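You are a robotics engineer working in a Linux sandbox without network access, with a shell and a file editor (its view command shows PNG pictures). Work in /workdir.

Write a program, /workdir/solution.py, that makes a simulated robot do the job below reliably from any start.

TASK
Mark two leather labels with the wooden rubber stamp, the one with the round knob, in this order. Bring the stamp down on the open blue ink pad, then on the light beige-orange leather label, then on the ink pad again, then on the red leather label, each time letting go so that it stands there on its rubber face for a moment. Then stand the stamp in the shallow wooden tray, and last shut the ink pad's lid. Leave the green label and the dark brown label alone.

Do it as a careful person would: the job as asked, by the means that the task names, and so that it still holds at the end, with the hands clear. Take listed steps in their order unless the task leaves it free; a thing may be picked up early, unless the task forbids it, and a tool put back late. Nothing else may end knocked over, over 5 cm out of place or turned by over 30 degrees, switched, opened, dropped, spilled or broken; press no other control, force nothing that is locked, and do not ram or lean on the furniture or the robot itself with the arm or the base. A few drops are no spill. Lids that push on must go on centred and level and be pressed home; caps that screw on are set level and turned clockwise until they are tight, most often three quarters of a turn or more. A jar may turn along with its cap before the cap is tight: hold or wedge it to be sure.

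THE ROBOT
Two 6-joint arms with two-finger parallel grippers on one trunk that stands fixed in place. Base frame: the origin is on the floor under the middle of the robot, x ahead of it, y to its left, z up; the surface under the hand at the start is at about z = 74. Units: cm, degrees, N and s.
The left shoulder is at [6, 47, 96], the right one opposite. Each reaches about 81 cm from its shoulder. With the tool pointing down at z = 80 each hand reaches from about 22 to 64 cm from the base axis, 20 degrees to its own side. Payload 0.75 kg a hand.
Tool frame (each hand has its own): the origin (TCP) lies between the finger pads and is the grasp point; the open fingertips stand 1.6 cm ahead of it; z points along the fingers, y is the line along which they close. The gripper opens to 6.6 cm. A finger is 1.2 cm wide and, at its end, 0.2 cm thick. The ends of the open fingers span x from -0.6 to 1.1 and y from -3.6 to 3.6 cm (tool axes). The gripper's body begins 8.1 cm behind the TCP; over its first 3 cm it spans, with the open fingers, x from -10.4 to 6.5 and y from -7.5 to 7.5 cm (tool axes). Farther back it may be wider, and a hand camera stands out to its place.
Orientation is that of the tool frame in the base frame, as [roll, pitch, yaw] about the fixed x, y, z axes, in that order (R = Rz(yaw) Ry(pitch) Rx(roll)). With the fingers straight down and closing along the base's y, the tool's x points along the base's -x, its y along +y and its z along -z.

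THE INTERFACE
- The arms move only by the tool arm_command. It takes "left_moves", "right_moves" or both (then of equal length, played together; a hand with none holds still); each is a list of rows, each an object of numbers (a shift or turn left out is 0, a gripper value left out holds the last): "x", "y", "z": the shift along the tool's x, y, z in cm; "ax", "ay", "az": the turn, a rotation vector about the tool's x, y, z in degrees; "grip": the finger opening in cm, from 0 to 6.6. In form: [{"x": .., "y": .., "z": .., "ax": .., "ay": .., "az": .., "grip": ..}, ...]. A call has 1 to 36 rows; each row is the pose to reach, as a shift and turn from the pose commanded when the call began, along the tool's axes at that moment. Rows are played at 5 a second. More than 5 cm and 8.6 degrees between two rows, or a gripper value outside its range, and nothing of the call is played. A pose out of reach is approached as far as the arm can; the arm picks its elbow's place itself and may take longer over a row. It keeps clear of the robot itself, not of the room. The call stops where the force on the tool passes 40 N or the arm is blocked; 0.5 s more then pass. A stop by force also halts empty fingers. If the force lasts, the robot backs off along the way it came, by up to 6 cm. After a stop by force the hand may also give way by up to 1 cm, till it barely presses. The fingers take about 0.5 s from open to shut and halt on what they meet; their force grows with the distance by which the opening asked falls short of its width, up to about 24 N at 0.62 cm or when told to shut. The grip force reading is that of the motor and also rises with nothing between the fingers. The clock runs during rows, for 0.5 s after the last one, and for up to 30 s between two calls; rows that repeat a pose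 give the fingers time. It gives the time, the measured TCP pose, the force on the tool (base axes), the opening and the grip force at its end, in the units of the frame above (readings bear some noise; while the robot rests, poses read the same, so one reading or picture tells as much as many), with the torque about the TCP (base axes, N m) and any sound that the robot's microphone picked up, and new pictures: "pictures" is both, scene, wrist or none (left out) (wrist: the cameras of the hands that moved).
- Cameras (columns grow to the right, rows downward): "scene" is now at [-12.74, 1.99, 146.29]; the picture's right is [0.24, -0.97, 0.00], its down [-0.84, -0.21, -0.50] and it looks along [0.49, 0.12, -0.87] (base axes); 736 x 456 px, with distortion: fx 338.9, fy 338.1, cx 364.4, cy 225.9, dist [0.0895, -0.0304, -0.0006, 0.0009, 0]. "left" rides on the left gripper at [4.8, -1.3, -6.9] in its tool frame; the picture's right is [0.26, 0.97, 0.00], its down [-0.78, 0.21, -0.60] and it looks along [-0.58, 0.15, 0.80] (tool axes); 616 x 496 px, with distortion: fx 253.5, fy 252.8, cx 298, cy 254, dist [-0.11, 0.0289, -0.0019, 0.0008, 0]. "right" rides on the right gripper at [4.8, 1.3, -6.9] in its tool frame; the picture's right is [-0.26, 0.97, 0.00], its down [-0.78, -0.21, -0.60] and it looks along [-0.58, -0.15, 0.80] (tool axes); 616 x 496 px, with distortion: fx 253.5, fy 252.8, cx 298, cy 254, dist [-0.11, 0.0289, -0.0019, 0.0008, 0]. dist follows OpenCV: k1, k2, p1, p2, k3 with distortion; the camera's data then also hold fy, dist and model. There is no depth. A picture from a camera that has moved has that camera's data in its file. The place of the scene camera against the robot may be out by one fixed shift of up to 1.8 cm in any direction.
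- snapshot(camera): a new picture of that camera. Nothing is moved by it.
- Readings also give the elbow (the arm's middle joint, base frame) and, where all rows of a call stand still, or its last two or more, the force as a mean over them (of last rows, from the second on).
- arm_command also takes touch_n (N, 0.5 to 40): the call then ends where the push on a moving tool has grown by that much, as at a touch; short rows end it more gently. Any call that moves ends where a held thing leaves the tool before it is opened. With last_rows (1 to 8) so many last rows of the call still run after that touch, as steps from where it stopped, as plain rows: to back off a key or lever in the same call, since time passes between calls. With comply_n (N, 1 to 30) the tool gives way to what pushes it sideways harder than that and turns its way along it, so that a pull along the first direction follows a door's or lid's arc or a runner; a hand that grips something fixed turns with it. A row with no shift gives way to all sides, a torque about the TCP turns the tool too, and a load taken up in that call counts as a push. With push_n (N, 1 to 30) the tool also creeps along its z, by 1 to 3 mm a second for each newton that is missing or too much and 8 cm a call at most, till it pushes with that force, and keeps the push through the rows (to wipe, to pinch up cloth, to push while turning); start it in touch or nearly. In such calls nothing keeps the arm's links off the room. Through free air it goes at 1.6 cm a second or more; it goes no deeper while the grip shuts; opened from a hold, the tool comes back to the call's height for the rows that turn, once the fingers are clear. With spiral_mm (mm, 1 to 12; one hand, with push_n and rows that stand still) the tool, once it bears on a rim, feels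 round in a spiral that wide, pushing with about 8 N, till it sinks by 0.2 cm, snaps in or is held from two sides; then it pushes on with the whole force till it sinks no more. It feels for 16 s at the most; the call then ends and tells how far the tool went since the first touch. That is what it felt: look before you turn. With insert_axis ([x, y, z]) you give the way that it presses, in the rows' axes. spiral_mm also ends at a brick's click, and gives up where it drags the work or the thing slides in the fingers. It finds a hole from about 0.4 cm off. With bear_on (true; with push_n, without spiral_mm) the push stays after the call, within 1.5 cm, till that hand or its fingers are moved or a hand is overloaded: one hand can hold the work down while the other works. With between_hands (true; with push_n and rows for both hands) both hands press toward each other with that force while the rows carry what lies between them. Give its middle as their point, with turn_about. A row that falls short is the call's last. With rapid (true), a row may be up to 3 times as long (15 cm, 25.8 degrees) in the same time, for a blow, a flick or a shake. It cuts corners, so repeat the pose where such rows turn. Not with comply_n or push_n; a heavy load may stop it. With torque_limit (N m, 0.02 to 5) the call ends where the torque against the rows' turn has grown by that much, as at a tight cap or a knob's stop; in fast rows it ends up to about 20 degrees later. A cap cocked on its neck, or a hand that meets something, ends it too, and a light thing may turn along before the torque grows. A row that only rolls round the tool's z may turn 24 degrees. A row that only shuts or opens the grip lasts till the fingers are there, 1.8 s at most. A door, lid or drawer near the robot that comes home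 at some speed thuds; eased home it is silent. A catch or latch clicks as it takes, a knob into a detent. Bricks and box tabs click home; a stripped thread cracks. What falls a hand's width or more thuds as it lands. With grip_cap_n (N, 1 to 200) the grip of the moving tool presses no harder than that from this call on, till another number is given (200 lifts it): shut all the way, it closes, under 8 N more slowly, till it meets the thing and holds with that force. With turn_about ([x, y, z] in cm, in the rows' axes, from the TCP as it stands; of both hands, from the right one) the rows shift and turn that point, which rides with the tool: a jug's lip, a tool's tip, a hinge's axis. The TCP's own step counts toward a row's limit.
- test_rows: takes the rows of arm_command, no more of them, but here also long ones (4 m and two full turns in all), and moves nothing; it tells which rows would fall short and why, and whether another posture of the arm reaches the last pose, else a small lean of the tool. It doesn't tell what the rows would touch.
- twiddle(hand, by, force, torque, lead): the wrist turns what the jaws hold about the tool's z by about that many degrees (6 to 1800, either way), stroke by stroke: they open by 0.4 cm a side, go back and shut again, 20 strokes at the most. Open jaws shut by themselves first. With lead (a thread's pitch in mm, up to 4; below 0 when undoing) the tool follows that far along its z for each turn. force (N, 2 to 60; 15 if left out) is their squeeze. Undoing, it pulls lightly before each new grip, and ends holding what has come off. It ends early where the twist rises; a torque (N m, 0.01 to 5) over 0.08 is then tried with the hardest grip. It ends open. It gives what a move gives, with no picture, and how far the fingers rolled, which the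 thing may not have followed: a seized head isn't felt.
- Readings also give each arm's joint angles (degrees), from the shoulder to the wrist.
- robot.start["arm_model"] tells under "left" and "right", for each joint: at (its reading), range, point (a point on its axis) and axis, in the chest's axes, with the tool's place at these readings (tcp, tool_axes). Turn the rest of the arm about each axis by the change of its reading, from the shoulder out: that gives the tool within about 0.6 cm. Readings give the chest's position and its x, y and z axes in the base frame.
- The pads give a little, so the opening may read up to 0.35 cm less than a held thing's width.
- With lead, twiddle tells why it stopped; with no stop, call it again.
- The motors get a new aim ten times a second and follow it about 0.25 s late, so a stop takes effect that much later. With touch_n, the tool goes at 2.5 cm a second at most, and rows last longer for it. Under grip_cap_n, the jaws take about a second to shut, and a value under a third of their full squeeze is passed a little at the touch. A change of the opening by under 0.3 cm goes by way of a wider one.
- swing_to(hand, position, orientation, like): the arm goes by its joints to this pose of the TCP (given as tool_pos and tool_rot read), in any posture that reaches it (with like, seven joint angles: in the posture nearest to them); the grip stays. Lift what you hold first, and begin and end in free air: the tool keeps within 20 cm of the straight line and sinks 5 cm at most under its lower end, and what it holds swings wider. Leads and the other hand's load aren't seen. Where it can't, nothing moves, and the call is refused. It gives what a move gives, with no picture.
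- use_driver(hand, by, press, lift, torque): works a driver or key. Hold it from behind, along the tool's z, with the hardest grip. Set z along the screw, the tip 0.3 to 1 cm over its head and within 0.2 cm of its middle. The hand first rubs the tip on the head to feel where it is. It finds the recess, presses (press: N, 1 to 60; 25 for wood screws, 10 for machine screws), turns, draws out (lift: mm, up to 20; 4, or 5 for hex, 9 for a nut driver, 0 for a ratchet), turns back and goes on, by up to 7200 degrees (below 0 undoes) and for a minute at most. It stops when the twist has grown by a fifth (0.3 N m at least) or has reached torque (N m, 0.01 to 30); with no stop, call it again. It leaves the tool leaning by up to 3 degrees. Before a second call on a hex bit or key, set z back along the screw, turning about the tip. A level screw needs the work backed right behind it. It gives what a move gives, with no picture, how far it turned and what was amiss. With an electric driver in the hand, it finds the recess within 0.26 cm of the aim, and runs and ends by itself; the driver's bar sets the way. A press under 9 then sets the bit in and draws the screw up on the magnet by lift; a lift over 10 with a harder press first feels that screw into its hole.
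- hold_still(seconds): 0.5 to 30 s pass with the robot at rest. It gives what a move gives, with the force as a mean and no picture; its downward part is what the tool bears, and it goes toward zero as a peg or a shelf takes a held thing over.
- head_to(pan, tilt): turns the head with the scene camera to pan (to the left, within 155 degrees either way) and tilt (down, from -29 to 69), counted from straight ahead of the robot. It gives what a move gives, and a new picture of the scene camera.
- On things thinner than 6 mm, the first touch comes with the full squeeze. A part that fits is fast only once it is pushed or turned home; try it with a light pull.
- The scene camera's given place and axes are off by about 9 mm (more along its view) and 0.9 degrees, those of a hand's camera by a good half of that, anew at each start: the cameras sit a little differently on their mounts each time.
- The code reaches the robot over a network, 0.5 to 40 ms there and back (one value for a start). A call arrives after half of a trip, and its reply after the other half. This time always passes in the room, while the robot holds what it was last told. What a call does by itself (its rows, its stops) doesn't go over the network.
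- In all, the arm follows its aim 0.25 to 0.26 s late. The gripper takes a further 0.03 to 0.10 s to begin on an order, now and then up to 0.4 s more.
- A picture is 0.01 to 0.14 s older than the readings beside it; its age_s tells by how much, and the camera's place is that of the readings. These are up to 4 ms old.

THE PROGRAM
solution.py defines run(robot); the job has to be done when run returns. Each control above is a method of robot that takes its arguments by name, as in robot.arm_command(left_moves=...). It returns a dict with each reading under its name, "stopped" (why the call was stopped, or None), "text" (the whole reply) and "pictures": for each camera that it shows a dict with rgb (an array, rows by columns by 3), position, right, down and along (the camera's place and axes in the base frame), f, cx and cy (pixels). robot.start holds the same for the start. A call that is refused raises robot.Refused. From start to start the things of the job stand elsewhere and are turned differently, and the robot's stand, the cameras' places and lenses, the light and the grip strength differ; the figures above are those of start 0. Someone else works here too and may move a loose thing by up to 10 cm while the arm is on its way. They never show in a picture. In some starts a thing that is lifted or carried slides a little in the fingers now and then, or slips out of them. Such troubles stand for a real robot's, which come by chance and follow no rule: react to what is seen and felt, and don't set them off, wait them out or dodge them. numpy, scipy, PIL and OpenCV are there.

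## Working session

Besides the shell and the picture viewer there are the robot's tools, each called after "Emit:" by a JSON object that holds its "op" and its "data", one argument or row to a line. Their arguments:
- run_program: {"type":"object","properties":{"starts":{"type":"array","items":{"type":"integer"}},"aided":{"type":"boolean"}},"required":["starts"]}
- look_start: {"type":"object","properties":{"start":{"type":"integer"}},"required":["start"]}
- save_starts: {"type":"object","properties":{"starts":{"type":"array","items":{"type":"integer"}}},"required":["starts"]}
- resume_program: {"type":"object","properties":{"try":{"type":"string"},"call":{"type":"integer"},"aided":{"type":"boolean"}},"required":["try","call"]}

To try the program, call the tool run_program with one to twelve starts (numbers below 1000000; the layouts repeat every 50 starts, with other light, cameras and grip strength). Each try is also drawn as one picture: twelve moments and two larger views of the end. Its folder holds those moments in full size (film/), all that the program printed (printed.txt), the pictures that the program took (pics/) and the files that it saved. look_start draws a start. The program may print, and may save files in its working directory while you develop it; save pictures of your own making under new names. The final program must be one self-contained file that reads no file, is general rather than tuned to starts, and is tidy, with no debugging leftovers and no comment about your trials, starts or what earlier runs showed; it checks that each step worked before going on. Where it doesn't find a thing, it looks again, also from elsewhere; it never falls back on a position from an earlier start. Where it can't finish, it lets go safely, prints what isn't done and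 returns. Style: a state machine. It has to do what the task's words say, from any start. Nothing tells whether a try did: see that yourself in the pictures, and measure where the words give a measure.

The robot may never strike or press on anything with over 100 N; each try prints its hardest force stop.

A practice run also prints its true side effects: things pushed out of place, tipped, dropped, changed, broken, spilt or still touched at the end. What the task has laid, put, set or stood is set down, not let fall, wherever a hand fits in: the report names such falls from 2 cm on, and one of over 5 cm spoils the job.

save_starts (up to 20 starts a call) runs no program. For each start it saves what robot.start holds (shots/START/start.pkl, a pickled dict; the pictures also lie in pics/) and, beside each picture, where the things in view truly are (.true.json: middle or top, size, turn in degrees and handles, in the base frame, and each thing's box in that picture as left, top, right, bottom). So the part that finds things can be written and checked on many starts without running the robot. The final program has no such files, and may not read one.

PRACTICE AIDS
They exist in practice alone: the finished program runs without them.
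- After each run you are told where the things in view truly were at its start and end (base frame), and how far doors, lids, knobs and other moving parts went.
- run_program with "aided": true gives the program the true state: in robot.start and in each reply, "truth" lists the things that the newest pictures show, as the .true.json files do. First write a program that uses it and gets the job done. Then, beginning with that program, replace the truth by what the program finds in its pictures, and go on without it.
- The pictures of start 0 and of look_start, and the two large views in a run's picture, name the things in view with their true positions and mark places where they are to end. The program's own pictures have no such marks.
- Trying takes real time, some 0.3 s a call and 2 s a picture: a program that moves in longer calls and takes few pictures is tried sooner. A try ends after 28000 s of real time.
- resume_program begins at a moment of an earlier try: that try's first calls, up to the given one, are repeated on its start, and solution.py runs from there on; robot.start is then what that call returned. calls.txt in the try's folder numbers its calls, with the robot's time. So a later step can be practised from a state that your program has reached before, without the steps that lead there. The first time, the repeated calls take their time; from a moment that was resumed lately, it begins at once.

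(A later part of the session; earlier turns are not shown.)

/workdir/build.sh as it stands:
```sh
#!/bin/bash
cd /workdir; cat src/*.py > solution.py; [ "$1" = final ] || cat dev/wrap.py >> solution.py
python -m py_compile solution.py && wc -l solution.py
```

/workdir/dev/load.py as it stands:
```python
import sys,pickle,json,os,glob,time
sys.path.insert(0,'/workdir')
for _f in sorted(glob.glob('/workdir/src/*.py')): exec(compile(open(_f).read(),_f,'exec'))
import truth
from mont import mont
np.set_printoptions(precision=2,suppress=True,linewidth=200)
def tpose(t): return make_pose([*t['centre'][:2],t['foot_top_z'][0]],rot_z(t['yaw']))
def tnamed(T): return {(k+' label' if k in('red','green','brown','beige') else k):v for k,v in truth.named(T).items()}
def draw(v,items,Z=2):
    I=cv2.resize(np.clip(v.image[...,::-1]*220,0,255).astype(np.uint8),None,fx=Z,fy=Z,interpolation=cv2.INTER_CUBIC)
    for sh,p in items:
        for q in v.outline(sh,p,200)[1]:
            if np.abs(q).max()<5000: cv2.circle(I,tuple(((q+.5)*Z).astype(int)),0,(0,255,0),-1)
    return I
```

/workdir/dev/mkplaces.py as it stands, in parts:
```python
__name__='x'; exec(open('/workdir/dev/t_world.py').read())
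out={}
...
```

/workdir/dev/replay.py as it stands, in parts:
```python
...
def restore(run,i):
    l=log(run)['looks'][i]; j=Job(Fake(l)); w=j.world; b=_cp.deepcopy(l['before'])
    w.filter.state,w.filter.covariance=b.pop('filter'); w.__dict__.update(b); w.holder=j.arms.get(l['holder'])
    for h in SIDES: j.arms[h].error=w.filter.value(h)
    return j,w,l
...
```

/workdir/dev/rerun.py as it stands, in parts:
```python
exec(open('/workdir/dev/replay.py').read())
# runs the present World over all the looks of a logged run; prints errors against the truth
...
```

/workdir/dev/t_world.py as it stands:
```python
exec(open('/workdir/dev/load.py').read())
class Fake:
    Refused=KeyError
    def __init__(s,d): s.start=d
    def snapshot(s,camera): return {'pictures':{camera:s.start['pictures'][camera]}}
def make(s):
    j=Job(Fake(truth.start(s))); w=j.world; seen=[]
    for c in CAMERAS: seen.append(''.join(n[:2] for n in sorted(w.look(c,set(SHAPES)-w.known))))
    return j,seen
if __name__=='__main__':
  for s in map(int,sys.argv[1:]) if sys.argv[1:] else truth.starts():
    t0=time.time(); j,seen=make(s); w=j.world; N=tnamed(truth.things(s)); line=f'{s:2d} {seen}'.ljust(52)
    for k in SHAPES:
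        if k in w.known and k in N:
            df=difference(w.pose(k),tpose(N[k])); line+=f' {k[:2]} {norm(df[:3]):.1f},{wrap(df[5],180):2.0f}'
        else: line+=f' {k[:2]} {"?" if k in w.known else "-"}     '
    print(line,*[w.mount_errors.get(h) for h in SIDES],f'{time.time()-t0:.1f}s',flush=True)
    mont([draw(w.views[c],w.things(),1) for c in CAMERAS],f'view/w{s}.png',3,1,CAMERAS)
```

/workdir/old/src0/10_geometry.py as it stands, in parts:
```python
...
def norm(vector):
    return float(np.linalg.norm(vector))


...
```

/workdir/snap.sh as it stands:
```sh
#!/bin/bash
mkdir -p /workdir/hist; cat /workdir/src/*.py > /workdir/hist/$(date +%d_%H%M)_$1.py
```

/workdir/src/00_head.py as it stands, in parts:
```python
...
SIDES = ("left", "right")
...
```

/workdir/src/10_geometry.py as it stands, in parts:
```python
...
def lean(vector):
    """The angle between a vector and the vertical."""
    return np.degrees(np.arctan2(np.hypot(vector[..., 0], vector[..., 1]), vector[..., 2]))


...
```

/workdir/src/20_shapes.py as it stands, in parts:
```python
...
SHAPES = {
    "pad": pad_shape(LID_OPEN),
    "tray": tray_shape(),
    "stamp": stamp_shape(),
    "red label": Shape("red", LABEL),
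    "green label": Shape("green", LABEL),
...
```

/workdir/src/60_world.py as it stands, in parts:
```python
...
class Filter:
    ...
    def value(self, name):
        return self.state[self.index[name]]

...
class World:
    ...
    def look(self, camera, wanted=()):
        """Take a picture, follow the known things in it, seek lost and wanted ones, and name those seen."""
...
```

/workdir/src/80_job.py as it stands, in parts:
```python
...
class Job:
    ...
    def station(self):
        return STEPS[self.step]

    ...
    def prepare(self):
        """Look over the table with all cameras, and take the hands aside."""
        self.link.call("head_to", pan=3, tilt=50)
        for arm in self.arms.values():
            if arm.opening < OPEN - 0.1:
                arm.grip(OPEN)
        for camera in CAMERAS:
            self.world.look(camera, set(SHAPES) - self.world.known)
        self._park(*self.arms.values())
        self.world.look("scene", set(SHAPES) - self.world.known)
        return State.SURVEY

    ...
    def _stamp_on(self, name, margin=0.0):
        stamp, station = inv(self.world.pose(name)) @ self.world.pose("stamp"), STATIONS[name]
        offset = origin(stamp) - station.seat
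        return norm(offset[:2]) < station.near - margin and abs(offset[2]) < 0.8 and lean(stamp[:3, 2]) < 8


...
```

View /workdir/view/a.png

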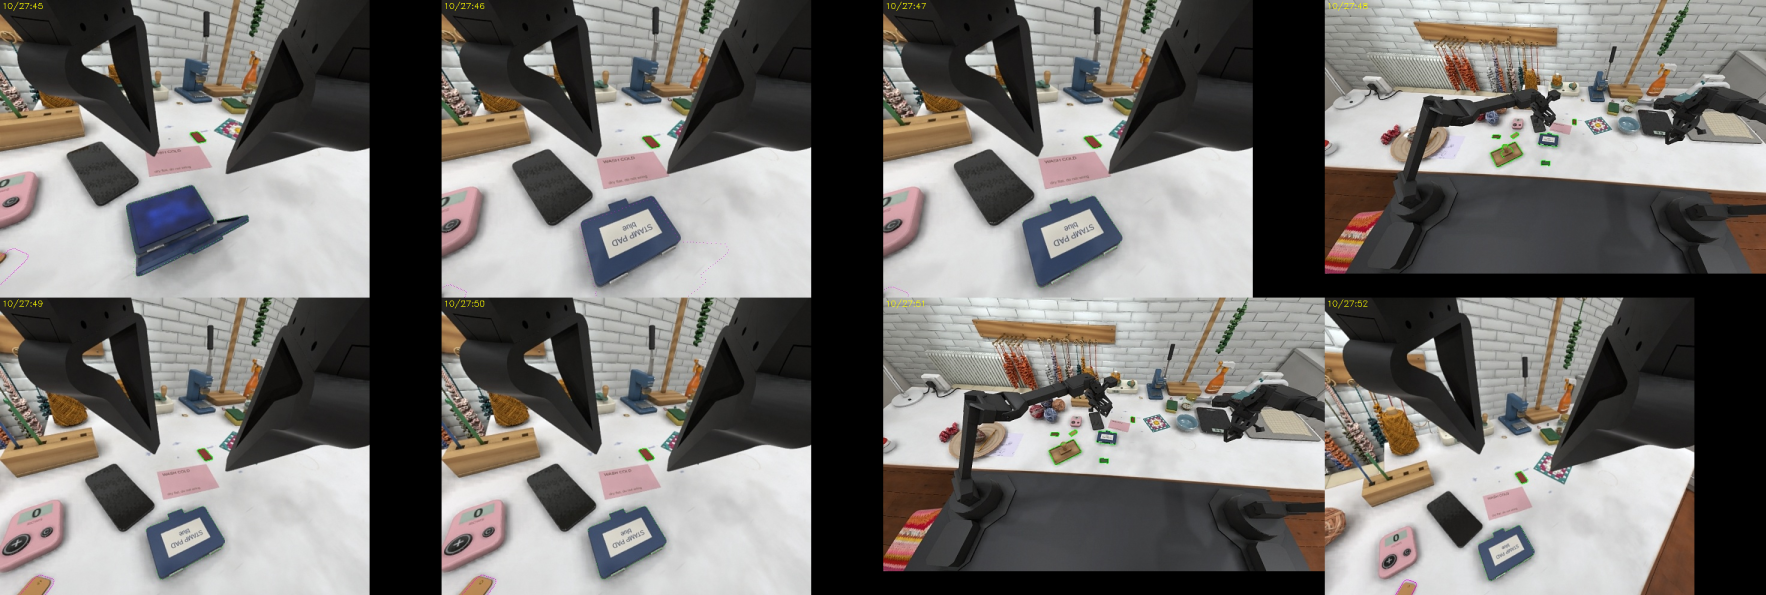

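```bash
cd /workdir && export OMP_NUM_THREADS=1 OPENBLAS_NUM_THREADS=1 && python - <<'E'
from dev.ed import *
sub('dev/t_world.py',"*[w.mount_errors.get(h) for h in SIDES]","*[w.filter.value(h)[:3].round(1) for h in SIDES]")
sub('dev/replay.py',"j.arms[h].error=w.filter.value(h)","j.arms[h].offsets=w.filter.value(h)[6:]\n    w._sight_fingertips=lambda c:None")
sub('80',"""        return norm(offset[:2]) < station.near - margin and abs(offset[2]) < 0.8 and lean(stamp[:3, 2]) < 8""",
"""        aloft = self.world.holder and offset[2] > 0.8
        return norm(offset[:2]) < station.near - margin and lean(stamp[:3, 2]) < 8 and not aloft""")
E
(python dev/t_world.py $(seq 0 18) > /tmp/r1.txt 2>&1 & python dev/t_world.py $(seq 19 37) > /tmp/r2.txt 2>&1; wait); cat /tmp/r1.txt /tmp/r2.txt | sed -E "s/ +/ /g; s/'//g"
```

```text
 0 [bebrgrparesttr, bebrgrparetr, grparetr] pa 0.4, 1 tr 0.2,-0 st 0.8, 1 re 0.4, 0 gr 0.3, 0 br 0.3, 0 be 0.3, 0 [-0. 0.1 0.6] [ 0.1 -0.3 -0.2] 4.1s
 1 [bebrgrparesttr, bebrpatr, begrpare] pa 0.5,-1 tr 0.7,-0 st 1.3,-1 re 0.3,-1 gr 0.5,-1 br 0.8,-1 be 0.6,-0 [-0.3 -0.2 0.3] [-0.1 0.3 -0. ] 3.5s
 2 [bebrparest, bebrpatr, bepare] pa 0.2,-1 tr 0.3,-1 st 1.2,-2 re 0.3,-1 gr - br 0.3,-1 be 0.1,-1 [-0.1 0.6 0.3] [-0.5 -0.1 1.1] 4.0s
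 3 [bebrgrparesttr, bebrgrparetr, pare] pa 0.1,-1 tr 0.4,-1 st 1.3, 0 re 0.1,-1 gr 0.3,-1 br 0.5,-1 be 0.3,-1 [-0.1 0.2 0.1] [-0.2 0.5 0.5] 4.0s
 4 [bebrgrparesttr, bebrparetr, begrparetr] pa 0.4,-1 tr 0.4,-0 st 0.7,-0 re 0.4,-1 gr 0.4,-0 br 0.6,-1 be 0.5,-0 [ 0.1 -0.3 -0.5] [ 0.3 -0. -1.1] 3.3s
 5 [bebrgrparesttr, bebrtr, bebrgrpare] pa 0.8, 1 tr 0.9, 2 st 0.5,-1 re 1.1, 0 gr 1.0, 0 br 0.6, 2 be 0.6, 1 [-0.5 -0. 0.8] [-0.1 -0.1 -0.1] 6.2s
 6 [bebrgrpasttr, bebrpatr, begrparetr] pa 0.5, 1 tr 0.1, 0 st 1.5,-0 re 1.2, 0 gr 0.3, 1 br 0.4, 1 be 0.4, 1 [0. 0.5 0.1] [0. 0.1 0.5] 5.0s
 7 [bebrgrparesttr, bebrpatr, begrparetr] pa 0.2, 1 tr 0.2, 0 st 0.6, 1 re 0.2, 0 gr 0.1, 0 br 0.4, 1 be 0.3, 1 [-0.7 0.2 0.7] [ 0.3 0.4 -0.6] 4.6s
 8 [bebrgrparesttr, bebrpatr, ] pa 0.8, 1 tr 0.4, 1 st 2.7, 0 re 1.3, 0 gr 0.8, 2 br 0.6, 1 be 0.6, 1 [0.1 0.2 0.5] [-0.2 0.1 0.1] 3.8s
 9 [bebrgrparesttr, bebrgrparetr, bebrgrparetr] pa 0.6, 0 tr 0.5, 0 st 2.2, 0 re 0.5, 0 gr 0.5, 0 br 0.7, 0 be 0.7, 1 [ 0.2 -0.1 -0.8] [-0.1 -0. -0.1] 5.9s
10 [bebrparesttr, bebrtr, bebrpare] pa 0.6, 0 tr 0.5, 1 st 1.2, 0 re 0.6, 0 gr - br 0.5, 1 be 0.6,-0 [-0.1 0.1 0.1] [0. 0. 1.1] 4.5s
11 [bebrgrparesttr, bebrparetr, pare] pa 0.4, 0 tr 0.5, 0 st 2.1, 0 re 0.4, 0 gr 0.4,-0 br 0.4,-0 be 0.4, 1 [-0.2 -0. -0.6] [ 0. 0.4 -0.3] 4.3s
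12 [bebrgrparesttr, bebrtr, bepare] pa 0.5,-0 tr 0.7,-1 st 0.9, 0 re 0.6,-1 gr 0.4,-2 br 0.9,-1 be 0.8, 0 [-0. 0.2 -0. ] [ 0.4 0.3 -0.3] 4.8s
13 [bebrgrparesttr, bebrparetr, begrpare] pa 0.7,-1 tr 0.5,-1 st 2.3,-0 re 0.9,-0 gr 0.7,-1 br 0.4,-0 be 0.5,-1 [0. 1. 0.3] [0.1 0.3 0. ] 5.7s
14 [bebrgrparesttr, bebrparetr, ] pa 0.4,-1 tr 0.3,-1 st 1.4,-1 re 0.7,-1 gr ? br 0.2,-1 be 0.1,-1 [-0.3 -0.2 0.2] [ 0.1 0.3 -0.3] 4.6s
15 [bebrgrparesttr, bebrgrparetr, begrpare] pa 0.5, 0 tr 0.6,-1 st 0.9,-1 re 0.3,-1 gr 0.5,-1 br 0.7,-1 be 0.7,-0 [-0.2 -0.6 -0.1] [-0.2 -0.6 -0.1] 6.8s
16 [bebrgrparesttr, bebrpatr, bebrgrpatr] pa 0.5, 1 tr 0.4, 1 st 2.4, 0 re 0.6,-0 gr 0.4, 0 br 0.5,-0 be 0.5, 0 [ 0.5 0.3 -0.4] [ 0.4 0.2 -0.8] 5.9s
17 [bebrgrresttr, bebrretr, begrparetr] pa 0.6,-1 tr 0.7,-1 st 1.0, 0 re 0.6,-1 gr 0.6,-0 br 0.9,-1 be 1.0,-0 [-0.5 0.1 0.1] [ 0. -0.1 0.1] 7.0s
18 [bebrgrparesttr, bebrgrpatr, grpare] pa 0.7, 0 tr 0.8, 0 st 2.8, 1 re 0.9, 0 gr 0.8,-0 br 0.7,-0 be 0.7,-0 [ 0.2 0.3 -0. ] [-0.2 0. 0.6] 5.2s
19 [bebrgrparesttr, bebrpa, grparetr] pa 0.6,-0 tr 0.7,-0 st 1.5,-0 re 0.4,-0 gr 0.5,-1 br 1.1,-1 be 0.9,-1 [ 0.6 -0.2 -0.2] [ 0.1 0.2 -0.2] 3.1s
20 [bebrgrparesttr, bebrgrpatr, grpare] pa 0.4,-0 tr 0.4, 0 st 1.2,-1 re 0.4, 1 gr 0.4,-0 br 0.5,-0 be 0.4,-0 [ 0.2 -0.3 -0.1] [-0.5 -0.1 0.7] 4.3s
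21 [bebrgrparesttr, bebr, bepare] pa 0.9,-1 tr ? st 2.7,-3 re 1.0,-1 gr 0.8,-1 br 1.0, 0 be 1.0,-0 [ 0.7 -0.1 -0.3] [ 0.2 0.1 -0.4] 3.8s
22 [bebrgrparesttr, brgrparetr, grpare] pa 0.5, 0 tr 0.5,-0 st 0.2,-0 re 0.4,-1 gr 0.5,-0 br 0.6,-0 be 0.6, 0 [ 0.7 0.6 -0.9] [-0.2 -0.1 0.2] 3.5s
23 [bebrgrparesttr, bebrgrpatr, begrparetr] pa 0.6,-0 tr 0.6,-0 st 1.3,-1 re 0.8, 0 gr 0.6,-0 br 0.6, 0 be 0.6,-0 [0.2 0.2 0.7] [-0.6 0.4 -0. ] 3.2s
24 [bebrgrparesttr, bebr, bebrgrparetr] pa 0.8, 0 tr ? st 1.2,-0 re 0.5,-1 gr 0.7,-1 br 1.0,-0 be 1.0, 0 [ 0.7 -0. -0.7] [-0.1 0.3 0.3] 3.6s
25 [bebrgrparesttr, bebrtr, grpare] pa 0.6, 0 tr 0.7,-0 st 0.7, 1 re 0.4,-1 gr 0.6,-0 br 0.8,-1 be 0.7,-0 [-0. -0.6 -0.4] [-0.5 -0.5 0.4] 3.2s
26 [bebrgrparesttr, bebrpatr, grpare] pa 0.6, 0 tr 0.4, 0 st 2.2, 1 re 0.6, 0 gr 0.5, 0 br 0.5, 0 be 0.5, 1 [-0.7 0.3 0.7] [-0.1 -0.1 0.2] 3.2s
27 [bebrgrresttr, bebrgrpatr, bebrgrparetr] pa 0.6, 0 tr 0.7, 0 st 1.6,-1 re 0.9,-0 gr 0.7,-0 br 0.9,-1 be 0.9,-0 [ 0.7 -0.1 -0.4] [ 0. -0.4 -0.4] 4.7s
28 [bebrgrparesttr, bebrparetr, begrparetr] pa 0.3, 1 tr 0.2, 1 st 1.3,-0 re 0.4, 1 gr 0.2, 1 br 0.4, 0 be 0.4, 0 [0.2 0.4 0.2] [0.6 0.1 0. ] 5.0s
29 [bebrgrparesttr, bebrgrparetr, begrparetr] pa 0.2, 0 tr 0.1, 0 st 1.9, 0 re 0.2, 1 gr 0.2, 0 br 0.2, 0 be 0.2, 1 [ 0.3 0.4 -0.2] [0.1 0.5 1. ] 5.0s
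30 [bebrgrpasttr, bebrtr, begrpare] pa 0.8, 2 tr 0.9, 0 st 1.4,-0 re 0.7,-0 gr 0.7, 1 br 1.1,-0 be 0.8, 1 [-0.1 -0.2 -0. ] [-0.3 -0. 0.3] 5.3s
31 [bebrgrparesttr, bebrparetr, bepare] pa 0.2, 0 tr 0.3, 0 st 0.1, 0 re 0.2, 0 gr 0.2, 0 br 0.4, 0 be 0.3, 0 [-0.2 -0.4 -0.1] [-0.7 -0. 0.6] 5.2s
32 [bebrgrparesttr, bebrgrparetr, begrpare] pa 0.6, 0 tr 0.5, 1 st 1.3,-4 re 0.8, 0 gr 0.6, 0 br 0.4,-0 be 0.5, 0 [ 0.1 -0.1 -0. ] [-0.3 -0.2 1.3] 5.8s
33 [bebrgrresttr, bebrparetr, pare] pa 0.3, 0 tr 0.4,-0 st 1.0,-0 re 0.3,-1 gr 0.3,-2 br 0.5,-0 be 0.5,-1 [-0.2 -0.1 -0.2] [0.1 0.7 0.1] 5.7s
34 [brgrpasttr, bebrgrpatr, brgrparetr] pa 0.4, 0 tr 0.5,-0 st 0.7, 1 re 0.2,-0 gr 0.4,-0 br 0.5,-0 be 0.5, 0 [-0.2 0.2 -0. ] [-0.1 0. -0.2] 4.9s
35 [bebrgrparesttr, bebrtr, begrparetr] pa 0.6,-1 tr 0.6, 0 st 1.8,-1 re 0.4,-1 gr 0.6,-0 br 0.7,-0 be 0.7,-1 [0.1 0.2 0.4] [ 0.3 0.1 -1.4] 5.1s
36 [bebrparesttr, bebr, bebrpare] pa 0.8, 1 tr 0.8,-0 st 0.6,-2 re 0.9,-1 gr - br 1.0,-1 be 0.9,-1 [0. 0.1 0.1] [ 0.6 0.4 -0.2] 4.2s
37 [bebrparesttr, bebrparetr, bepare] pa 0.6, 0 tr 0.3, 0 st 1.3, 1 re 0.7, 1 gr - br 0.3, 1 be 0.4, 0 [-0.6 0.1 0.6] [-0.1 -0.3 0.3] 4.8s
```

```bash
cd /workdir && python - <<'E'
from dev.ed import *
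sub('80',"""        self.world.look("scene", set(SHAPES) - self.world.known)
        return""","""        self.world.look("scene", SHAPES)
        return""")
E
./snap.sh offsets; ./build.sh
```

```text
1572 solution.py
```

Emit:
{"op": "run_program", "data": {
  "starts": [2,5,6,7,9,14,16,17],
  "aided": true
}}

```text
start 2: the program ran to its end; ended at 220 s after 178 calls; force stops 0; side effects: none; picture: runs/011_start2/film.png
truly, at the start (base frame, cm): rubber stamp middle [23.9, -19.7, 77.9], turned -91.0 degrees; ink pad middle [30.7, 3.0, 74.6], turned -86.0 degrees; leather label middle [35.1, 12.8, 74.2], turned 5.0 degrees; leather label middle [41.2, -16.9, 74.2], turned 17.0 degrees; label tray top [27.4, 30.0, 74.5], turned 89.0 degrees; ink pad lid middle [36.4, 3.4, 78.7], turned to 115.0 degrees (shut 0.0, open 115.0); care card middle [48.0, -5.0, 74.0], turned -103.0 degrees; leather label middle [22.5, 3.0, 74.2], turned -90.0 degrees; row counter clear key middle [47.1, 20.3, 76.0], slid to -0.0 (shut 0.0, open 0.2); row counter plus key middle [47.1, 23.3, 76.0], slid to -0.0 (shut 0.0, open 0.2); row counter middle [49.0, 22.0, 74.9], turned -90.0 degrees; label tray middle [27.4, 30.0, 74.7], turned 89.0 degrees; leather label middle [38.5, 33.0, 74.2], turned -90.0 degrees; granny square middle [55.0, -23.0, 74.3], its own corners [[47.1, -20.0, 74.3], [52.0, -30.9, 74.3], [62.9, -26.1, 74.3], [58.0, -15.1, 74.3]], 100% lying open; mobile phone middle [51.0, 9.5, 74.4], turned -73.0 degrees; crochet hook middle [66.0, 22.0, 82.4], turned 136.0 degrees
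truly, at the end (base frame, cm): rubber stamp middle [27.5, 29.8, 78.4], turned 89.0 degrees; ink pad middle [30.7, 3.0, 74.6], turned -86.0 degrees; leather label middle [35.1, 12.8, 74.2], turned 5.0 degrees; leather label middle [41.2, -16.9, 74.2], turned 17.0 degrees; label tray top [27.4, 30.0, 74.5], turned 89.0 degrees; ink pad lid middle [30.5, 3.0, 75.5], turned to -0.0 degrees (shut 0.0, open 115.0); leather label middle [38.5, 33.0, 74.2], turned -90.0 degrees; label tray middle [27.4, 30.0, 74.7], turned 89.0 degrees; pale yarn ball middle [54.0, 42.8, 78.0], turned -90.0 degrees; stitch chart middle [33.5, 63.2, 74.0], its own corners [[25.5, 70.5, 74.0], [25.6, 55.9, 74.0], [41.4, 56.0, 74.0], [41.3, 70.6, 74.0]], 100% lying open; bead bowl middle [53.0, -39.0, 76.6], turned -90.0 degrees; yarn scale tare button middle [48.8, -61.4, 75.9], slid to -0.0 (shut 0.0, open 0.2); mottled yarn ball middle [56.4, 51.6, 78.3], turned -90.0 degrees; row counter plus key middle [47.1, 23.3, 76.0], slid to -0.0 (shut 0.0, open 0.2); crochet hook middle [34.5, 72.7, 75.4], turned -8.0 degrees; yarn scale middle [58.0, -57.0, 74.9], turned -97.0 degrees
truly, parts that move: ink pad lid turns from 0 (shut) to 115 (open) degrees: 115 at the start, -0 to 115 on the way, -0 at the end; row counter clear key slides from 0 (shut) to 2 (open) mm: -0 at the start, -0 to -0 on the way, -0 at the end; row counter plus key slides from 0 (shut) to 2 (open) mm: -0 at the start, -0 to -0 on the way, -0 at the end; yarn scale tare button slides from 0 (shut) to 2 (open) mm: -0 at the start, -0 to -0 on the way, -0 at the end
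The stamp stood on the pad.
The stamp stood on the beige label.
The stamp stood on the pad.
The stamp stood on the red label.
The stamp stood on the tray.
The lid is shut, and the job is done.
looks 48 calls 178 real 274

start 5: the program ran to its end; ended at 203 s after 163 calls; force stops 0; side effects: none; picture: runs/011_start5/film.png
truly, at the start (base frame, cm): rubber stamp middle [25.7, -8.5, 77.9], turned -172.0 degrees; ink pad middle [33.0, -0.1, 74.6], turned -162.0 degrees; leather label middle [40.5, 21.0, 74.2], turned 79.0 degrees; leather label middle [39.0, -24.6, 74.2], turned -137.0 degrees; label tray top [29.7, 23.2, 74.5], turned 5.0 degrees; ink pad lid middle [34.8, -5.5, 78.7], turned to 115.0 degrees (shut 0.0, open 115.0); row counter plus key middle [49.0, 18.3, 76.0], slid to -0.0 (shut 0.0, open 0.2); leather label middle [40.4, 28.0, 74.2], turned -90.0 degrees; row counter clear key middle [49.0, 15.3, 76.0], slid to -0.0 (shut 0.0, open 0.2); label tray middle [29.7, 23.2, 74.7], turned 5.0 degrees; row counter middle [50.9, 17.0, 74.9], turned -90.0 degrees; pale yarn ball middle [59.0, 37.8, 78.0], turned -90.0 degrees; mobile phone middle [52.9, 4.5, 74.4], turned -73.0 degrees; crochet hook middle [67.9, 17.0, 82.4], turned 136.0 degrees; crochet hook middle [68.4, 20.5, 82.5], turned 9.0 degrees; leather label middle [24.4, -2.0, 74.2], turned -90.0 degrees
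truly, at the end (base frame, cm): rubber stamp middle [28.9, 21.4, 78.4], turned 5.0 degrees; ink pad middle [33.0, -0.1, 74.6], turned -162.0 degrees; leather label middle [40.5, 21.0, 74.2], turned 80.0 degrees; leather label middle [39.1, -24.6, 74.2], turned -137.0 degrees; label tray top [29.7, 23.2, 74.5], turned 6.0 degrees; ink pad lid middle [32.9, 0.1, 75.5], turned to -0.0 degrees (shut 0.0, open 115.0); stitch chart middle [38.4, 58.2, 74.0], its own corners [[30.5, 65.5, 74.0], [30.6, 50.9, 74.0], [46.4, 51.0, 74.0], [46.3, 65.6, 74.0]], 100% lying open; leather label middle [40.4, 28.0, 74.2], turned -90.0 degrees; crochet hook middle [39.5, 67.7, 75.4], turned -8.0 degrees; label tray middle [29.7, 23.2, 74.7], turned 6.0 degrees; yarn ball middle [39.5, 72.0, 78.8], turned -90.0 degrees; pale yarn ball middle [59.0, 37.8, 78.0], turned -90.0 degrees; bead bowl middle [58.0, -44.0, 76.6], turned -90.0 degrees; mottled yarn ball middle [61.3, 46.6, 78.3], turned -90.0 degrees; stoneware plate middle [39.7, 72.1, 75.3], turned -90.0 degrees; yarn scale tare button middle [53.8, -66.4, 75.9], slid to -0.0 (shut 0.0, open 0.2)
truly, parts that move: ink pad lid turns from 0 (shut) to 115 (open) degrees: 115 at the start, -0 to 115 on the way, -0 at the end; row counter plus key slides from 0 (shut) to 2 (open) mm: -0 at the start, -0 to -0 on the way, -0 at the end; row counter clear key slides from 0 (shut) to 2 (open) mm: -0 at the start, -0 to -0 on the way, -0 at the end; yarn scale tare button slides from 0 (shut) to 2 (open) mm: -0 at the start, -0 to -0 on the way, -0 at the end
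APPROACH: no hand can take the stamp to the pad
The stamp stood on the pad.
The stamp stood on the beige label.
The stamp stood on the pad.
The stamp stood on the red label.
The stamp stood on the tray.
The lid is shut, and the job is done.
looks 45 calls 163 real 254

start 6: the program ran to its end; ended at 246 s after 199 calls; force stops 0; side effects: none; picture: runs/011_start6/film.png
truly, at the start (base frame, cm): rubber stamp middle [35.8, -4.0, 77.9], turned -143.0 degrees; ink pad middle [49.1, 7.9, 74.6], turned -120.0 degrees; leather label middle [50.3, 27.2, 74.2], turned 137.0 degrees; leather label middle [62.2, -11.8, 74.2], turned 75.0 degrees; label tray top [39.5, 27.8, 74.5], turned 104.0 degrees; ink pad lid middle [54.0, 5.0, 78.7], turned to 115.0 degrees (shut 0.0, open 115.0); label tray middle [39.5, 27.8, 74.7], turned 104.0 degrees; leather label middle [52.0, 38.6, 74.2], turned -90.0 degrees; row counter plus key middle [60.6, 28.9, 76.0], slid to -0.0 (shut 0.0, open 0.2); row counter clear key middle [60.6, 25.9, 76.0], slid to -0.0 (shut 0.0, open 0.2); row counter middle [62.5, 27.6, 74.9], turned -90.0 degrees; pale yarn ball middle [64.0, 42.8, 78.0], turned -90.0 degrees; leather label middle [36.0, 8.6, 74.2], turned -90.0 degrees; mobile phone middle [64.5, 15.1, 74.4], turned -73.0 degrees; pale yarn ball middle [73.4, 40.0, 78.0], turned -90.0 degrees; mottled yarn ball middle [66.3, 51.6, 78.3], turned -90.0 degrees
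truly, at the end (base frame, cm): rubber stamp middle [41.1, 27.5, 78.4], turned -63.0 degrees; ink pad middle [49.1, 7.9, 74.6], turned -120.0 degrees; leather label middle [50.3, 27.3, 74.2], turned 137.0 degrees; leather label middle [62.2, -11.8, 74.2], turned 75.0 degrees; label tray top [39.5, 27.8, 74.5], turned 104.0 degrees; ink pad lid middle [48.9, 8.0, 75.5], turned to -0.0 degrees (shut 0.0, open 115.0); label tray middle [39.5, 27.8, 74.7], turned 104.0 degrees; leather label middle [52.0, 38.6, 74.2], turned -90.0 degrees; stitch chart middle [43.4, 63.2, 74.0], its own corners [[35.5, 70.5, 74.0], [35.6, 55.9, 74.0], [51.4, 56.0, 74.0], [51.3, 70.6, 74.0]], 100% lying open; yarn scale tare button middle [58.8, -61.4, 75.9], slid to -0.0 (shut 0.0, open 0.2); pale yarn ball middle [64.0, 42.8, 78.0], turned -90.0 degrees; bead bowl middle [63.0, -39.0, 76.6], turned -90.0 degrees; crochet hook middle [44.5, 72.7, 75.4], turned -8.0 degrees; yarn ball middle [44.5, 77.0, 78.8], turned -90.0 degrees; mottled yarn ball middle [66.3, 51.6, 78.3], turned -90.0 degrees; row counter plus key middle [60.6, 28.9, 76.0], slid to -0.0 (shut 0.0, open 0.2)
truly, parts that move: ink pad lid turns from 0 (shut) to 115 (open) degrees: 115 at the start, -0 to 115 on the way, -0 at the end; row counter plus key slides from 0 (shut) to 2 (open) mm: -0 at the start, -0 to -0 on the way, -0 at the end; row counter clear key slides from 0 (shut) to 2 (open) mm: -0 at the start, -0 to -0 on the way, -0 at the end; yarn scale tare button slides from 0 (shut) to 2 (open) mm: -0 at the start, -0 to -0 on the way, -0 at the end; press ram slides from 0 (shut) to 50 (open) mm: -0 at the start, -0 to -0 on the way, -0 at the end
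The stamp stood on the pad.
The stamp stood on the beige label.
The stamp stood on the pad.
The stamp stood on the red label.
PUT_ASIDE: there is no room to put the stamp down
PUT_ASIDE: there is no room to put the stamp down
PUT_ASIDE: there is no room to put the stamp down
PUT_ASIDE: there is no room to put the stamp down
The stamp stood on the tray.
The lid is shut, and the job is done.
looks 51 calls 199 real 299

start 7: the program ran to its end; ended at 176 s after 152 calls; force stops 0; side effects: none; picture: runs/011_start7/film.png
truly, at the start (base frame, cm): rubber stamp middle [44.8, -9.8, 77.9], turned 170.0 degrees; ink pad middle [38.2, 14.9, 74.6], turned -99.0 degrees; leather label middle [43.0, 25.9, 74.2], turned -90.0 degrees; leather label middle [33.9, -5.8, 74.2], turned -157.0 degrees; label tray top [32.9, 28.6, 74.5], turned 8.0 degrees; ink pad lid middle [43.8, 14.1, 78.7], turned to 115.0 degrees (shut 0.0, open 115.0); label tray middle [32.9, 28.6, 74.7], turned 8.0 degrees; leather label middle [42.0, 39.9, 74.2], turned -90.0 degrees; row counter plus key middle [50.6, 30.2, 76.0], slid to -0.0 (shut 0.0, open 0.2); row counter clear key middle [50.6, 27.2, 76.0], slid to -0.0 (shut 0.0, open 0.2); pale yarn ball middle [54.0, 42.8, 78.0], turned -90.0 degrees; row counter middle [52.5, 28.9, 74.9], turned -90.0 degrees; leather label middle [26.0, 9.9, 74.2], turned -90.0 degrees; care card middle [51.5, 1.9, 74.0], turned -103.0 degrees; mottled yarn ball middle [56.3, 51.6, 78.3], turned -90.0 degrees; pale yarn ball middle [63.4, 40.0, 78.0], turned -90.0 degrees
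truly, at the end (base frame, cm): rubber stamp middle [33.0, 28.6, 78.4], turned -156.0 degrees; ink pad middle [38.2, 14.9, 74.6], turned -98.0 degrees; leather label middle [43.0, 25.9, 74.2], turned -90.0 degrees; leather label middle [33.9, -5.8, 74.2], turned -157.0 degrees; label tray top [32.9, 28.6, 74.5], turned 8.0 degrees; ink pad lid middle [38.0, 14.9, 75.5], turned to -0.0 degrees (shut 0.0, open 115.0); leather label middle [42.0, 39.9, 74.2], turned -90.0 degrees; pale yarn ball middle [54.0, 42.8, 78.0], turned -90.0 degrees; label tray middle [32.9, 28.6, 74.7], turned 8.0 degrees; stitch chart middle [33.4, 63.2, 74.0], its own corners [[25.5, 70.5, 74.0], [25.6, 55.9, 74.0], [41.4, 56.0, 74.0], [41.3, 70.6, 74.0]], 100% lying open; mottled yarn ball middle [56.3, 51.6, 78.3], turned -90.0 degrees; bead bowl middle [53.0, -39.0, 76.6], turned -90.0 degrees; yarn scale tare button middle [48.8, -61.4, 75.9], slid to -0.0 (shut 0.0, open 0.2); row counter plus key middle [50.6, 30.2, 76.0], slid to -0.0 (shut 0.0, open 0.2); row counter middle [52.5, 28.9, 74.9], turned -90.0 degrees; crochet hook middle [34.5, 72.7, 75.4], turned -8.0 degrees
truly, parts that move: ink pad lid turns from 0 (shut) to 115 (open) degrees: 115 at the start, -0 to 115 on the way, -0 at the end; row counter plus key slides from 0 (shut) to 2 (open) mm: -0 at the start, -0 to -0 on the way, -0 at the end; row counter clear key slides from 0 (shut) to 2 (open) mm: -0 at the start, -0 to -0 on the way, -0 at the end; yarn scale tare button slides from 0 (shut) to 2 (open) mm: -0 at the start, -0 to -0 on the way, -0 at the end
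The stamp stood on the pad.
The stamp stood on the beige label.
The stamp stood on the pad.
The stamp stood on the red label.
The stamp stood on the tray.
The lid is shut, and the job is done.
looks 42 calls 152 real 228

start 9: the program ran to its end; ended at 199 s after 164 calls; force stops 0; side effects: none; picture: runs/011_start9/film.png
truly, at the start (base frame, cm): rubber stamp middle [46.7, -15.4, 77.9], turned -26.0 degrees; ink pad middle [46.4, 4.4, 74.6], turned -108.0 degrees; leather label middle [44.6, 22.9, 74.2], turned -142.0 degrees; leather label middle [44.1, -21.3, 74.2], turned -9.0 degrees; label tray top [34.0, 14.8, 74.5], turned 92.0 degrees; ink pad lid middle [51.8, 2.6, 78.7], turned to 115.0 degrees (shut 0.0, open 115.0); label tray middle [34.0, 14.8, 74.7], turned 92.0 degrees; leather label middle [36.0, 1.9, 74.2], turned -90.0 degrees; leather label middle [52.0, 31.9, 74.2], turned -90.0 degrees; care card middle [61.5, -6.1, 74.0], turned -103.0 degrees; row counter clear key middle [60.6, 19.2, 76.0], slid to -0.0 (shut 0.0, open 0.2); row counter plus key middle [60.6, 22.2, 76.0], slid to -0.0 (shut 0.0, open 0.2); row counter middle [62.5, 20.9, 74.9], turned -90.0 degrees; mobile phone middle [64.5, 8.4, 74.4], turned -73.0 degrees
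truly, at the end (base frame, cm): rubber stamp middle [34.3, 14.8, 78.4], turned -83.0 degrees; ink pad middle [46.4, 4.4, 74.6], turned -109.0 degrees; leather label middle [44.6, 22.9, 74.2], turned -142.0 degrees; leather label middle [44.1, -21.3, 74.2], turned -9.0 degrees; label tray top [34.0, 14.8, 74.5], turned 92.0 degrees; ink pad lid middle [46.2, 4.4, 75.5], turned to -0.0 degrees (shut 0.0, open 115.0); stitch chart middle [43.4, 58.2, 74.0], its own corners [[35.5, 65.5, 74.0], [35.6, 50.9, 74.0], [51.4, 51.0, 74.0], [51.3, 65.6, 74.0]], 100% lying open; leather label middle [52.0, 31.9, 74.2], turned -90.0 degrees; crochet hook middle [44.5, 67.7, 75.4], turned -8.0 degrees; yarn ball middle [44.5, 72.0, 78.8], turned -90.0 degrees; stoneware plate middle [44.7, 72.1, 75.3], turned -90.0 degrees; pale yarn ball middle [64.0, 37.8, 78.0], turned -90.0 degrees; bead bowl middle [63.0, -44.0, 76.6], turned -90.0 degrees; label tray middle [34.0, 14.8, 74.7], turned 92.0 degrees; mottled yarn ball middle [66.3, 46.6, 78.3], turned -90.0 degrees; yarn scale tare button middle [58.8, -66.4, 75.9], slid to -0.0 (shut 0.0, open 0.2)
truly, parts that move: ink pad lid turns from 0 (shut) to 115 (open) degrees: 115 at the start, -0 to 115 on the way, -0 at the end; row counter clear key slides from 0 (shut) to 2 (open) mm: -0 at the start, -0 to -0 on the way, -0 at the end; row counter plus key slides from 0 (shut) to 2 (open) mm: -0 at the start, -0 to -0 on the way, -0 at the end; yarn scale tare button slides from 0 (shut) to 2 (open) mm: -0 at the start, -0 to -0 on the way, -0 at the end
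The stamp stood on the pad.
The stamp stood on the beige label.
The stamp stood on the pad.
The stamp stood on the red label.
The stamp stood on the tray.
The lid is shut, and the job is done.
looks 42 calls 164 real 233

start 14: the program ran to its end; ended at 225 s after 199 calls; force stops 0; side effects: none; picture: runs/011_start14/film.png
truly, at the start (base frame, cm): rubber stamp middle [43.7, -4.1, 77.9], turned 4.0 degrees; ink pad middle [41.4, 9.4, 74.6], turned -180.0 degrees; leather label middle [46.2, 27.8, 74.2], turned -138.0 degrees; leather label middle [53.9, -4.8, 74.2], turned -168.0 degrees; label tray top [29.7, 32.3, 74.5], turned 139.0 degrees; ink pad lid middle [41.4, 3.7, 78.7], turned to 115.0 degrees (shut 0.0, open 115.0); yarn scale tare button middle [53.8, -56.4, 75.9], slid to -0.0 (shut 0.0, open 0.2); row counter clear key middle [55.6, 31.6, 76.0], slid to -0.0 (shut 0.0, open 0.2); row counter plus key middle [55.6, 34.6, 76.0], slid to -0.0 (shut 0.0, open 0.2); yarn scale middle [63.0, -52.0, 74.9], turned -97.0 degrees; felt pressing mat middle [64.0, -84.5, 74.6], turned -90.0 degrees; row counter middle [57.5, 33.3, 74.9], turned -90.0 degrees; label tray middle [29.7, 32.3, 74.7], turned 139.0 degrees; leather label middle [47.0, 44.3, 74.2], turned -90.0 degrees; mobile phone middle [59.5, 20.8, 74.4], turned -73.0 degrees; cotton lining middle [64.5, -90.4, 75.3], its own corners [[54.6, -79.7, 75.3], [53.5, -99.1, 75.3], [73.1, -100.4, 75.7], [74.3, -81.0, 75.3]], 100% lying open
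truly, at the end (base frame, cm): rubber stamp middle [29.9, 32.2, 78.4], turned 50.0 degrees; ink pad middle [41.4, 9.4, 74.6], turned -179.0 degrees; leather label middle [46.2, 27.8, 74.2], turned -138.0 degrees; leather label middle [53.9, -4.8, 74.2], turned -168.0 degrees; label tray top [29.7, 32.3, 74.5], turned 139.0 degrees; ink pad lid middle [41.4, 9.6, 75.5], turned to -0.0 degrees (shut 0.0, open 115.0); label tray middle [29.7, 32.3, 74.7], turned 139.0 degrees; leather label middle [47.0, 44.3, 74.2], turned -90.0 degrees; yarn scale tare button middle [53.8, -56.4, 75.9], slid to -0.0 (shut 0.0, open 0.2); pale yarn ball middle [59.0, 47.8, 78.0], turned -90.0 degrees; stitch chart middle [38.4, 68.2, 74.0], its own corners [[30.5, 75.5, 74.0], [30.6, 60.9, 74.0], [46.4, 61.0, 74.0], [46.3, 75.6, 74.0]], 100% lying open; row counter plus key middle [55.6, 34.6, 76.0], slid to -0.0 (shut 0.0, open 0.2); bead bowl middle [58.0, -34.0, 76.6], turned -90.0 degrees; row counter middle [57.5, 33.3, 74.9], turned -90.0 degrees; mottled yarn ball middle [61.3, 56.6, 78.3], turned -90.0 degrees; yarn scale middle [63.0, -52.0, 74.9], turned -97.0 degrees
truly, parts that move: ink pad lid turns from 0 (shut) to 115 (open) degrees: 115 at the start, -0 to 115 on the way, -0 at the end; yarn scale tare button slides from 0 (shut) to 2 (open) mm: -0 at the start, -0 to -0 on the way, -0 at the end; row counter clear key slides from 0 (shut) to 2 (open) mm: -0 at the start, -0 to -0 on the way, -0 at the end; row counter plus key slides from 0 (shut) to 2 (open) mm: -0 at the start, -0 to -0 on the way, -0 at the end
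The stamp stood on the pad.
The stamp stood on the beige label.
The stamp stood on the pad.
The stamp stood on the red label.
The stamp stood on the tray.
The lid is shut, and the job is done.
looks 52 calls 199 real 283

start 16: the program ran to its end; ended at 359 s after 291 calls; force stops 0; side effects: none; picture: runs/011_start16/film.png
truly, at the start (base frame, cm): rubber stamp middle [40.9, 3.9, 77.9], turned -56.0 degrees; ink pad middle [37.8, 16.2, 74.6], turned -174.0 degrees; leather label middle [38.0, 23.0, 74.2], turned 136.0 degrees; leather label middle [43.1, -18.4, 74.2], turned -146.0 degrees; label tray top [30.3, 34.8, 74.5], turned 172.0 degrees; ink pad lid middle [38.4, 10.5, 78.7], turned to 115.0 degrees (shut 0.0, open 115.0); label tray middle [30.3, 34.8, 74.7], turned 172.0 degrees; leather label middle [40.9, 38.0, 74.2], turned -90.0 degrees; row counter plus key middle [49.5, 28.3, 76.0], slid to -0.0 (shut 0.0, open 0.2); row counter clear key middle [49.5, 25.3, 76.0], slid to -0.0 (shut 0.0, open 0.2); row counter middle [51.4, 27.0, 74.9], turned -90.0 degrees; leather label middle [24.9, 8.0, 74.2], turned -90.0 degrees; mobile phone middle [53.4, 14.5, 74.4], turned -73.0 degrees; pale yarn ball middle [59.0, 47.8, 78.0], turned -90.0 degrees; crochet hook middle [68.4, 27.0, 82.4], turned 136.0 degrees; crochet hook middle [68.9, 30.5, 82.5], turned 9.0 degrees
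truly, at the end (base frame, cm): rubber stamp middle [30.4, 34.7, 78.4], turned 87.0 degrees; ink pad middle [37.8, 16.1, 74.6], turned -174.0 degrees; leather label middle [38.1, 23.0, 74.2], turned 136.0 degrees; leather label middle [43.4, -18.1, 74.2], turned -146.0 degrees; label tray top [30.3, 34.8, 74.5], turned 172.0 degrees; ink pad lid middle [37.8, 16.3, 75.5], turned to -0.0 degrees (shut 0.0, open 115.0); label tray middle [30.3, 34.8, 74.7], turned 172.0 degrees; leather label middle [40.9, 38.0, 74.2], turned -90.0 degrees; row counter plus key middle [49.5, 28.3, 76.0], slid to -0.0 (shut 0.0, open 0.2); yarn scale tare button middle [53.8, -56.4, 75.9], slid to -0.0 (shut 0.0, open 0.2); pale yarn ball middle [59.0, 47.8, 78.0], turned -90.0 degrees; stitch chart middle [38.4, 68.2, 74.0], its own corners [[30.5, 75.5, 74.0], [30.6, 60.9, 74.0], [46.4, 61.0, 74.0], [46.3, 75.6, 74.0]], 100% lying open; row counter clear key middle [49.5, 25.3, 76.0], slid to -0.0 (shut 0.0, open 0.2); row counter middle [51.4, 27.0, 74.9], turned -90.0 degrees; bead bowl middle [58.0, -34.0, 76.6], turned -90.0 degrees; mottled yarn ball middle [61.3, 56.6, 78.3], turned -90.0 degrees
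truly, parts that move: ink pad lid turns from 0 (shut) to 115 (open) degrees: 115 at the start, -0 to 115 on the way, -0 at the end; row counter plus key slides from 0 (shut) to 2 (open) mm: -0 at the start, -0 to -0 on the way, -0 at the end; row counter clear key slides from 0 (shut) to 2 (open) mm: -0 at the start, -0 to -0 on the way, -0 at the end; yarn scale tare button slides from 0 (shut) to 2 (open) mm: -0 at the start, -0 to -0 on the way, -0 at the end
The stamp stood on the pad.
The stamp stood on the beige label.
The stamp stood on the pad.
HAND_OVER: the right arm stopped: out of reach
LET_STAND: the stamp does not stand on the red label
The stamp stood on the pad.
The stamp stood on the red label.
The stamp stood on the tray.
The lid is shut, and the job is done.
looks 80 calls 291 real 434

start 17: the program ran to its end; ended at 186 s after 155 calls; force stops 0; side effects: none; picture: runs/011_start17/film.png
truly, at the start (base frame, cm): rubber stamp middle [32.7, -22.9, 77.9], turned 107.0 degrees; ink pad middle [37.9, 1.3, 74.6], turned 94.0 degrees; leather label middle [55.5, 29.2, 74.2], turned 140.0 degrees; leather label middle [48.2, -14.1, 74.2], turned 175.0 degrees; label tray top [37.7, 19.0, 74.5], turned -98.0 degrees; ink pad lid middle [32.2, 0.9, 78.7], turned to 115.0 degrees (shut 0.0, open 115.0); label tray middle [37.7, 19.0, 74.7], turned -98.0 degrees; leather label middle [30.3, 3.0, 74.2], turned -90.0 degrees; row counter clear key middle [54.9, 20.3, 76.0], slid to -0.0 (shut 0.0, open 0.2); row counter plus key middle [54.9, 23.3, 76.0], slid to -0.0 (shut 0.0, open 0.2); row counter middle [56.8, 22.0, 74.9], turned -90.0 degrees; leather label middle [46.3, 33.0, 74.2], turned -90.0 degrees; mobile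 phone middle [58.8, 9.5, 74.4], turned -73.0 degrees; care card middle [55.8, -5.0, 74.0], turned -103.0 degrees; crochet hook middle [73.8, 22.0, 82.4], turned 136.0 degrees; crochet hook middle [74.3, 25.5, 82.5], turned 9.0 degrees
truly, at the end (base frame, cm): rubber stamp middle [37.7, 17.6, 78.4], turned 43.0 degrees; ink pad middle [37.9, 1.3, 74.6], turned 94.0 degrees; leather label middle [55.5, 29.2, 74.2], turned 140.0 degrees; leather label middle [48.2, -14.1, 74.2], turned 175.0 degrees; label tray top [37.7, 19.0, 74.5], turned -98.0 degrees; ink pad lid middle [38.1, 1.3, 75.5], turned to -0.0 degrees (shut 0.0, open 115.0); leather label middle [46.3, 33.0, 74.2], turned -90.0 degrees; stitch chart middle [43.4, 63.2, 74.0], its own corners [[35.5, 70.5, 74.0], [35.6, 55.9, 74.0], [51.4, 56.0, 74.0], [51.3, 70.6, 74.0]], 100% lying open; label tray middle [37.7, 19.0, 74.7], turned -98.0 degrees; crochet hook middle [44.5, 72.7, 75.4], turned -8.0 degrees; yarn scale tare button middle [58.8, -61.4, 75.9], slid to -0.0 (shut 0.0, open 0.2); bead bowl middle [63.0, -39.0, 76.6], turned -90.0 degrees; pale yarn ball middle [64.0, 42.8, 78.0], turned -90.0 degrees; yarn ball middle [44.5, 77.0, 78.8], turned -90.0 degrees; row counter plus key middle [54.9, 23.3, 76.0], slid to -0.0 (shut 0.0, open 0.2); mottled yarn ball middle [66.3, 51.6, 78.3], turned -90.0 degrees
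truly, parts that move: ink pad lid turns from 0 (shut) to 115 (open) degrees: 115 at the start, -0 to 115 on the way, -0 at the end; row counter clear key slides from 0 (shut) to 2 (open) mm: -0 at the start, -0 to -0 on the way, -0 at the end; row counter plus key slides from 0 (shut) to 2 (open) mm: -0 at the start, -0 to -0 on the way, -0 at the end; yarn scale tare button slides from 0 (shut) to 2 (open) mm: -0 at the start, -0 to -0 on the way, -0 at the end
The stamp stood on the pad.
The stamp stood on the beige label.
The stamp stood on the pad.
The stamp stood on the red label.
The stamp stood on the tray.
The lid is shut, and the job is done.
looks 42 calls 155 real 230
```

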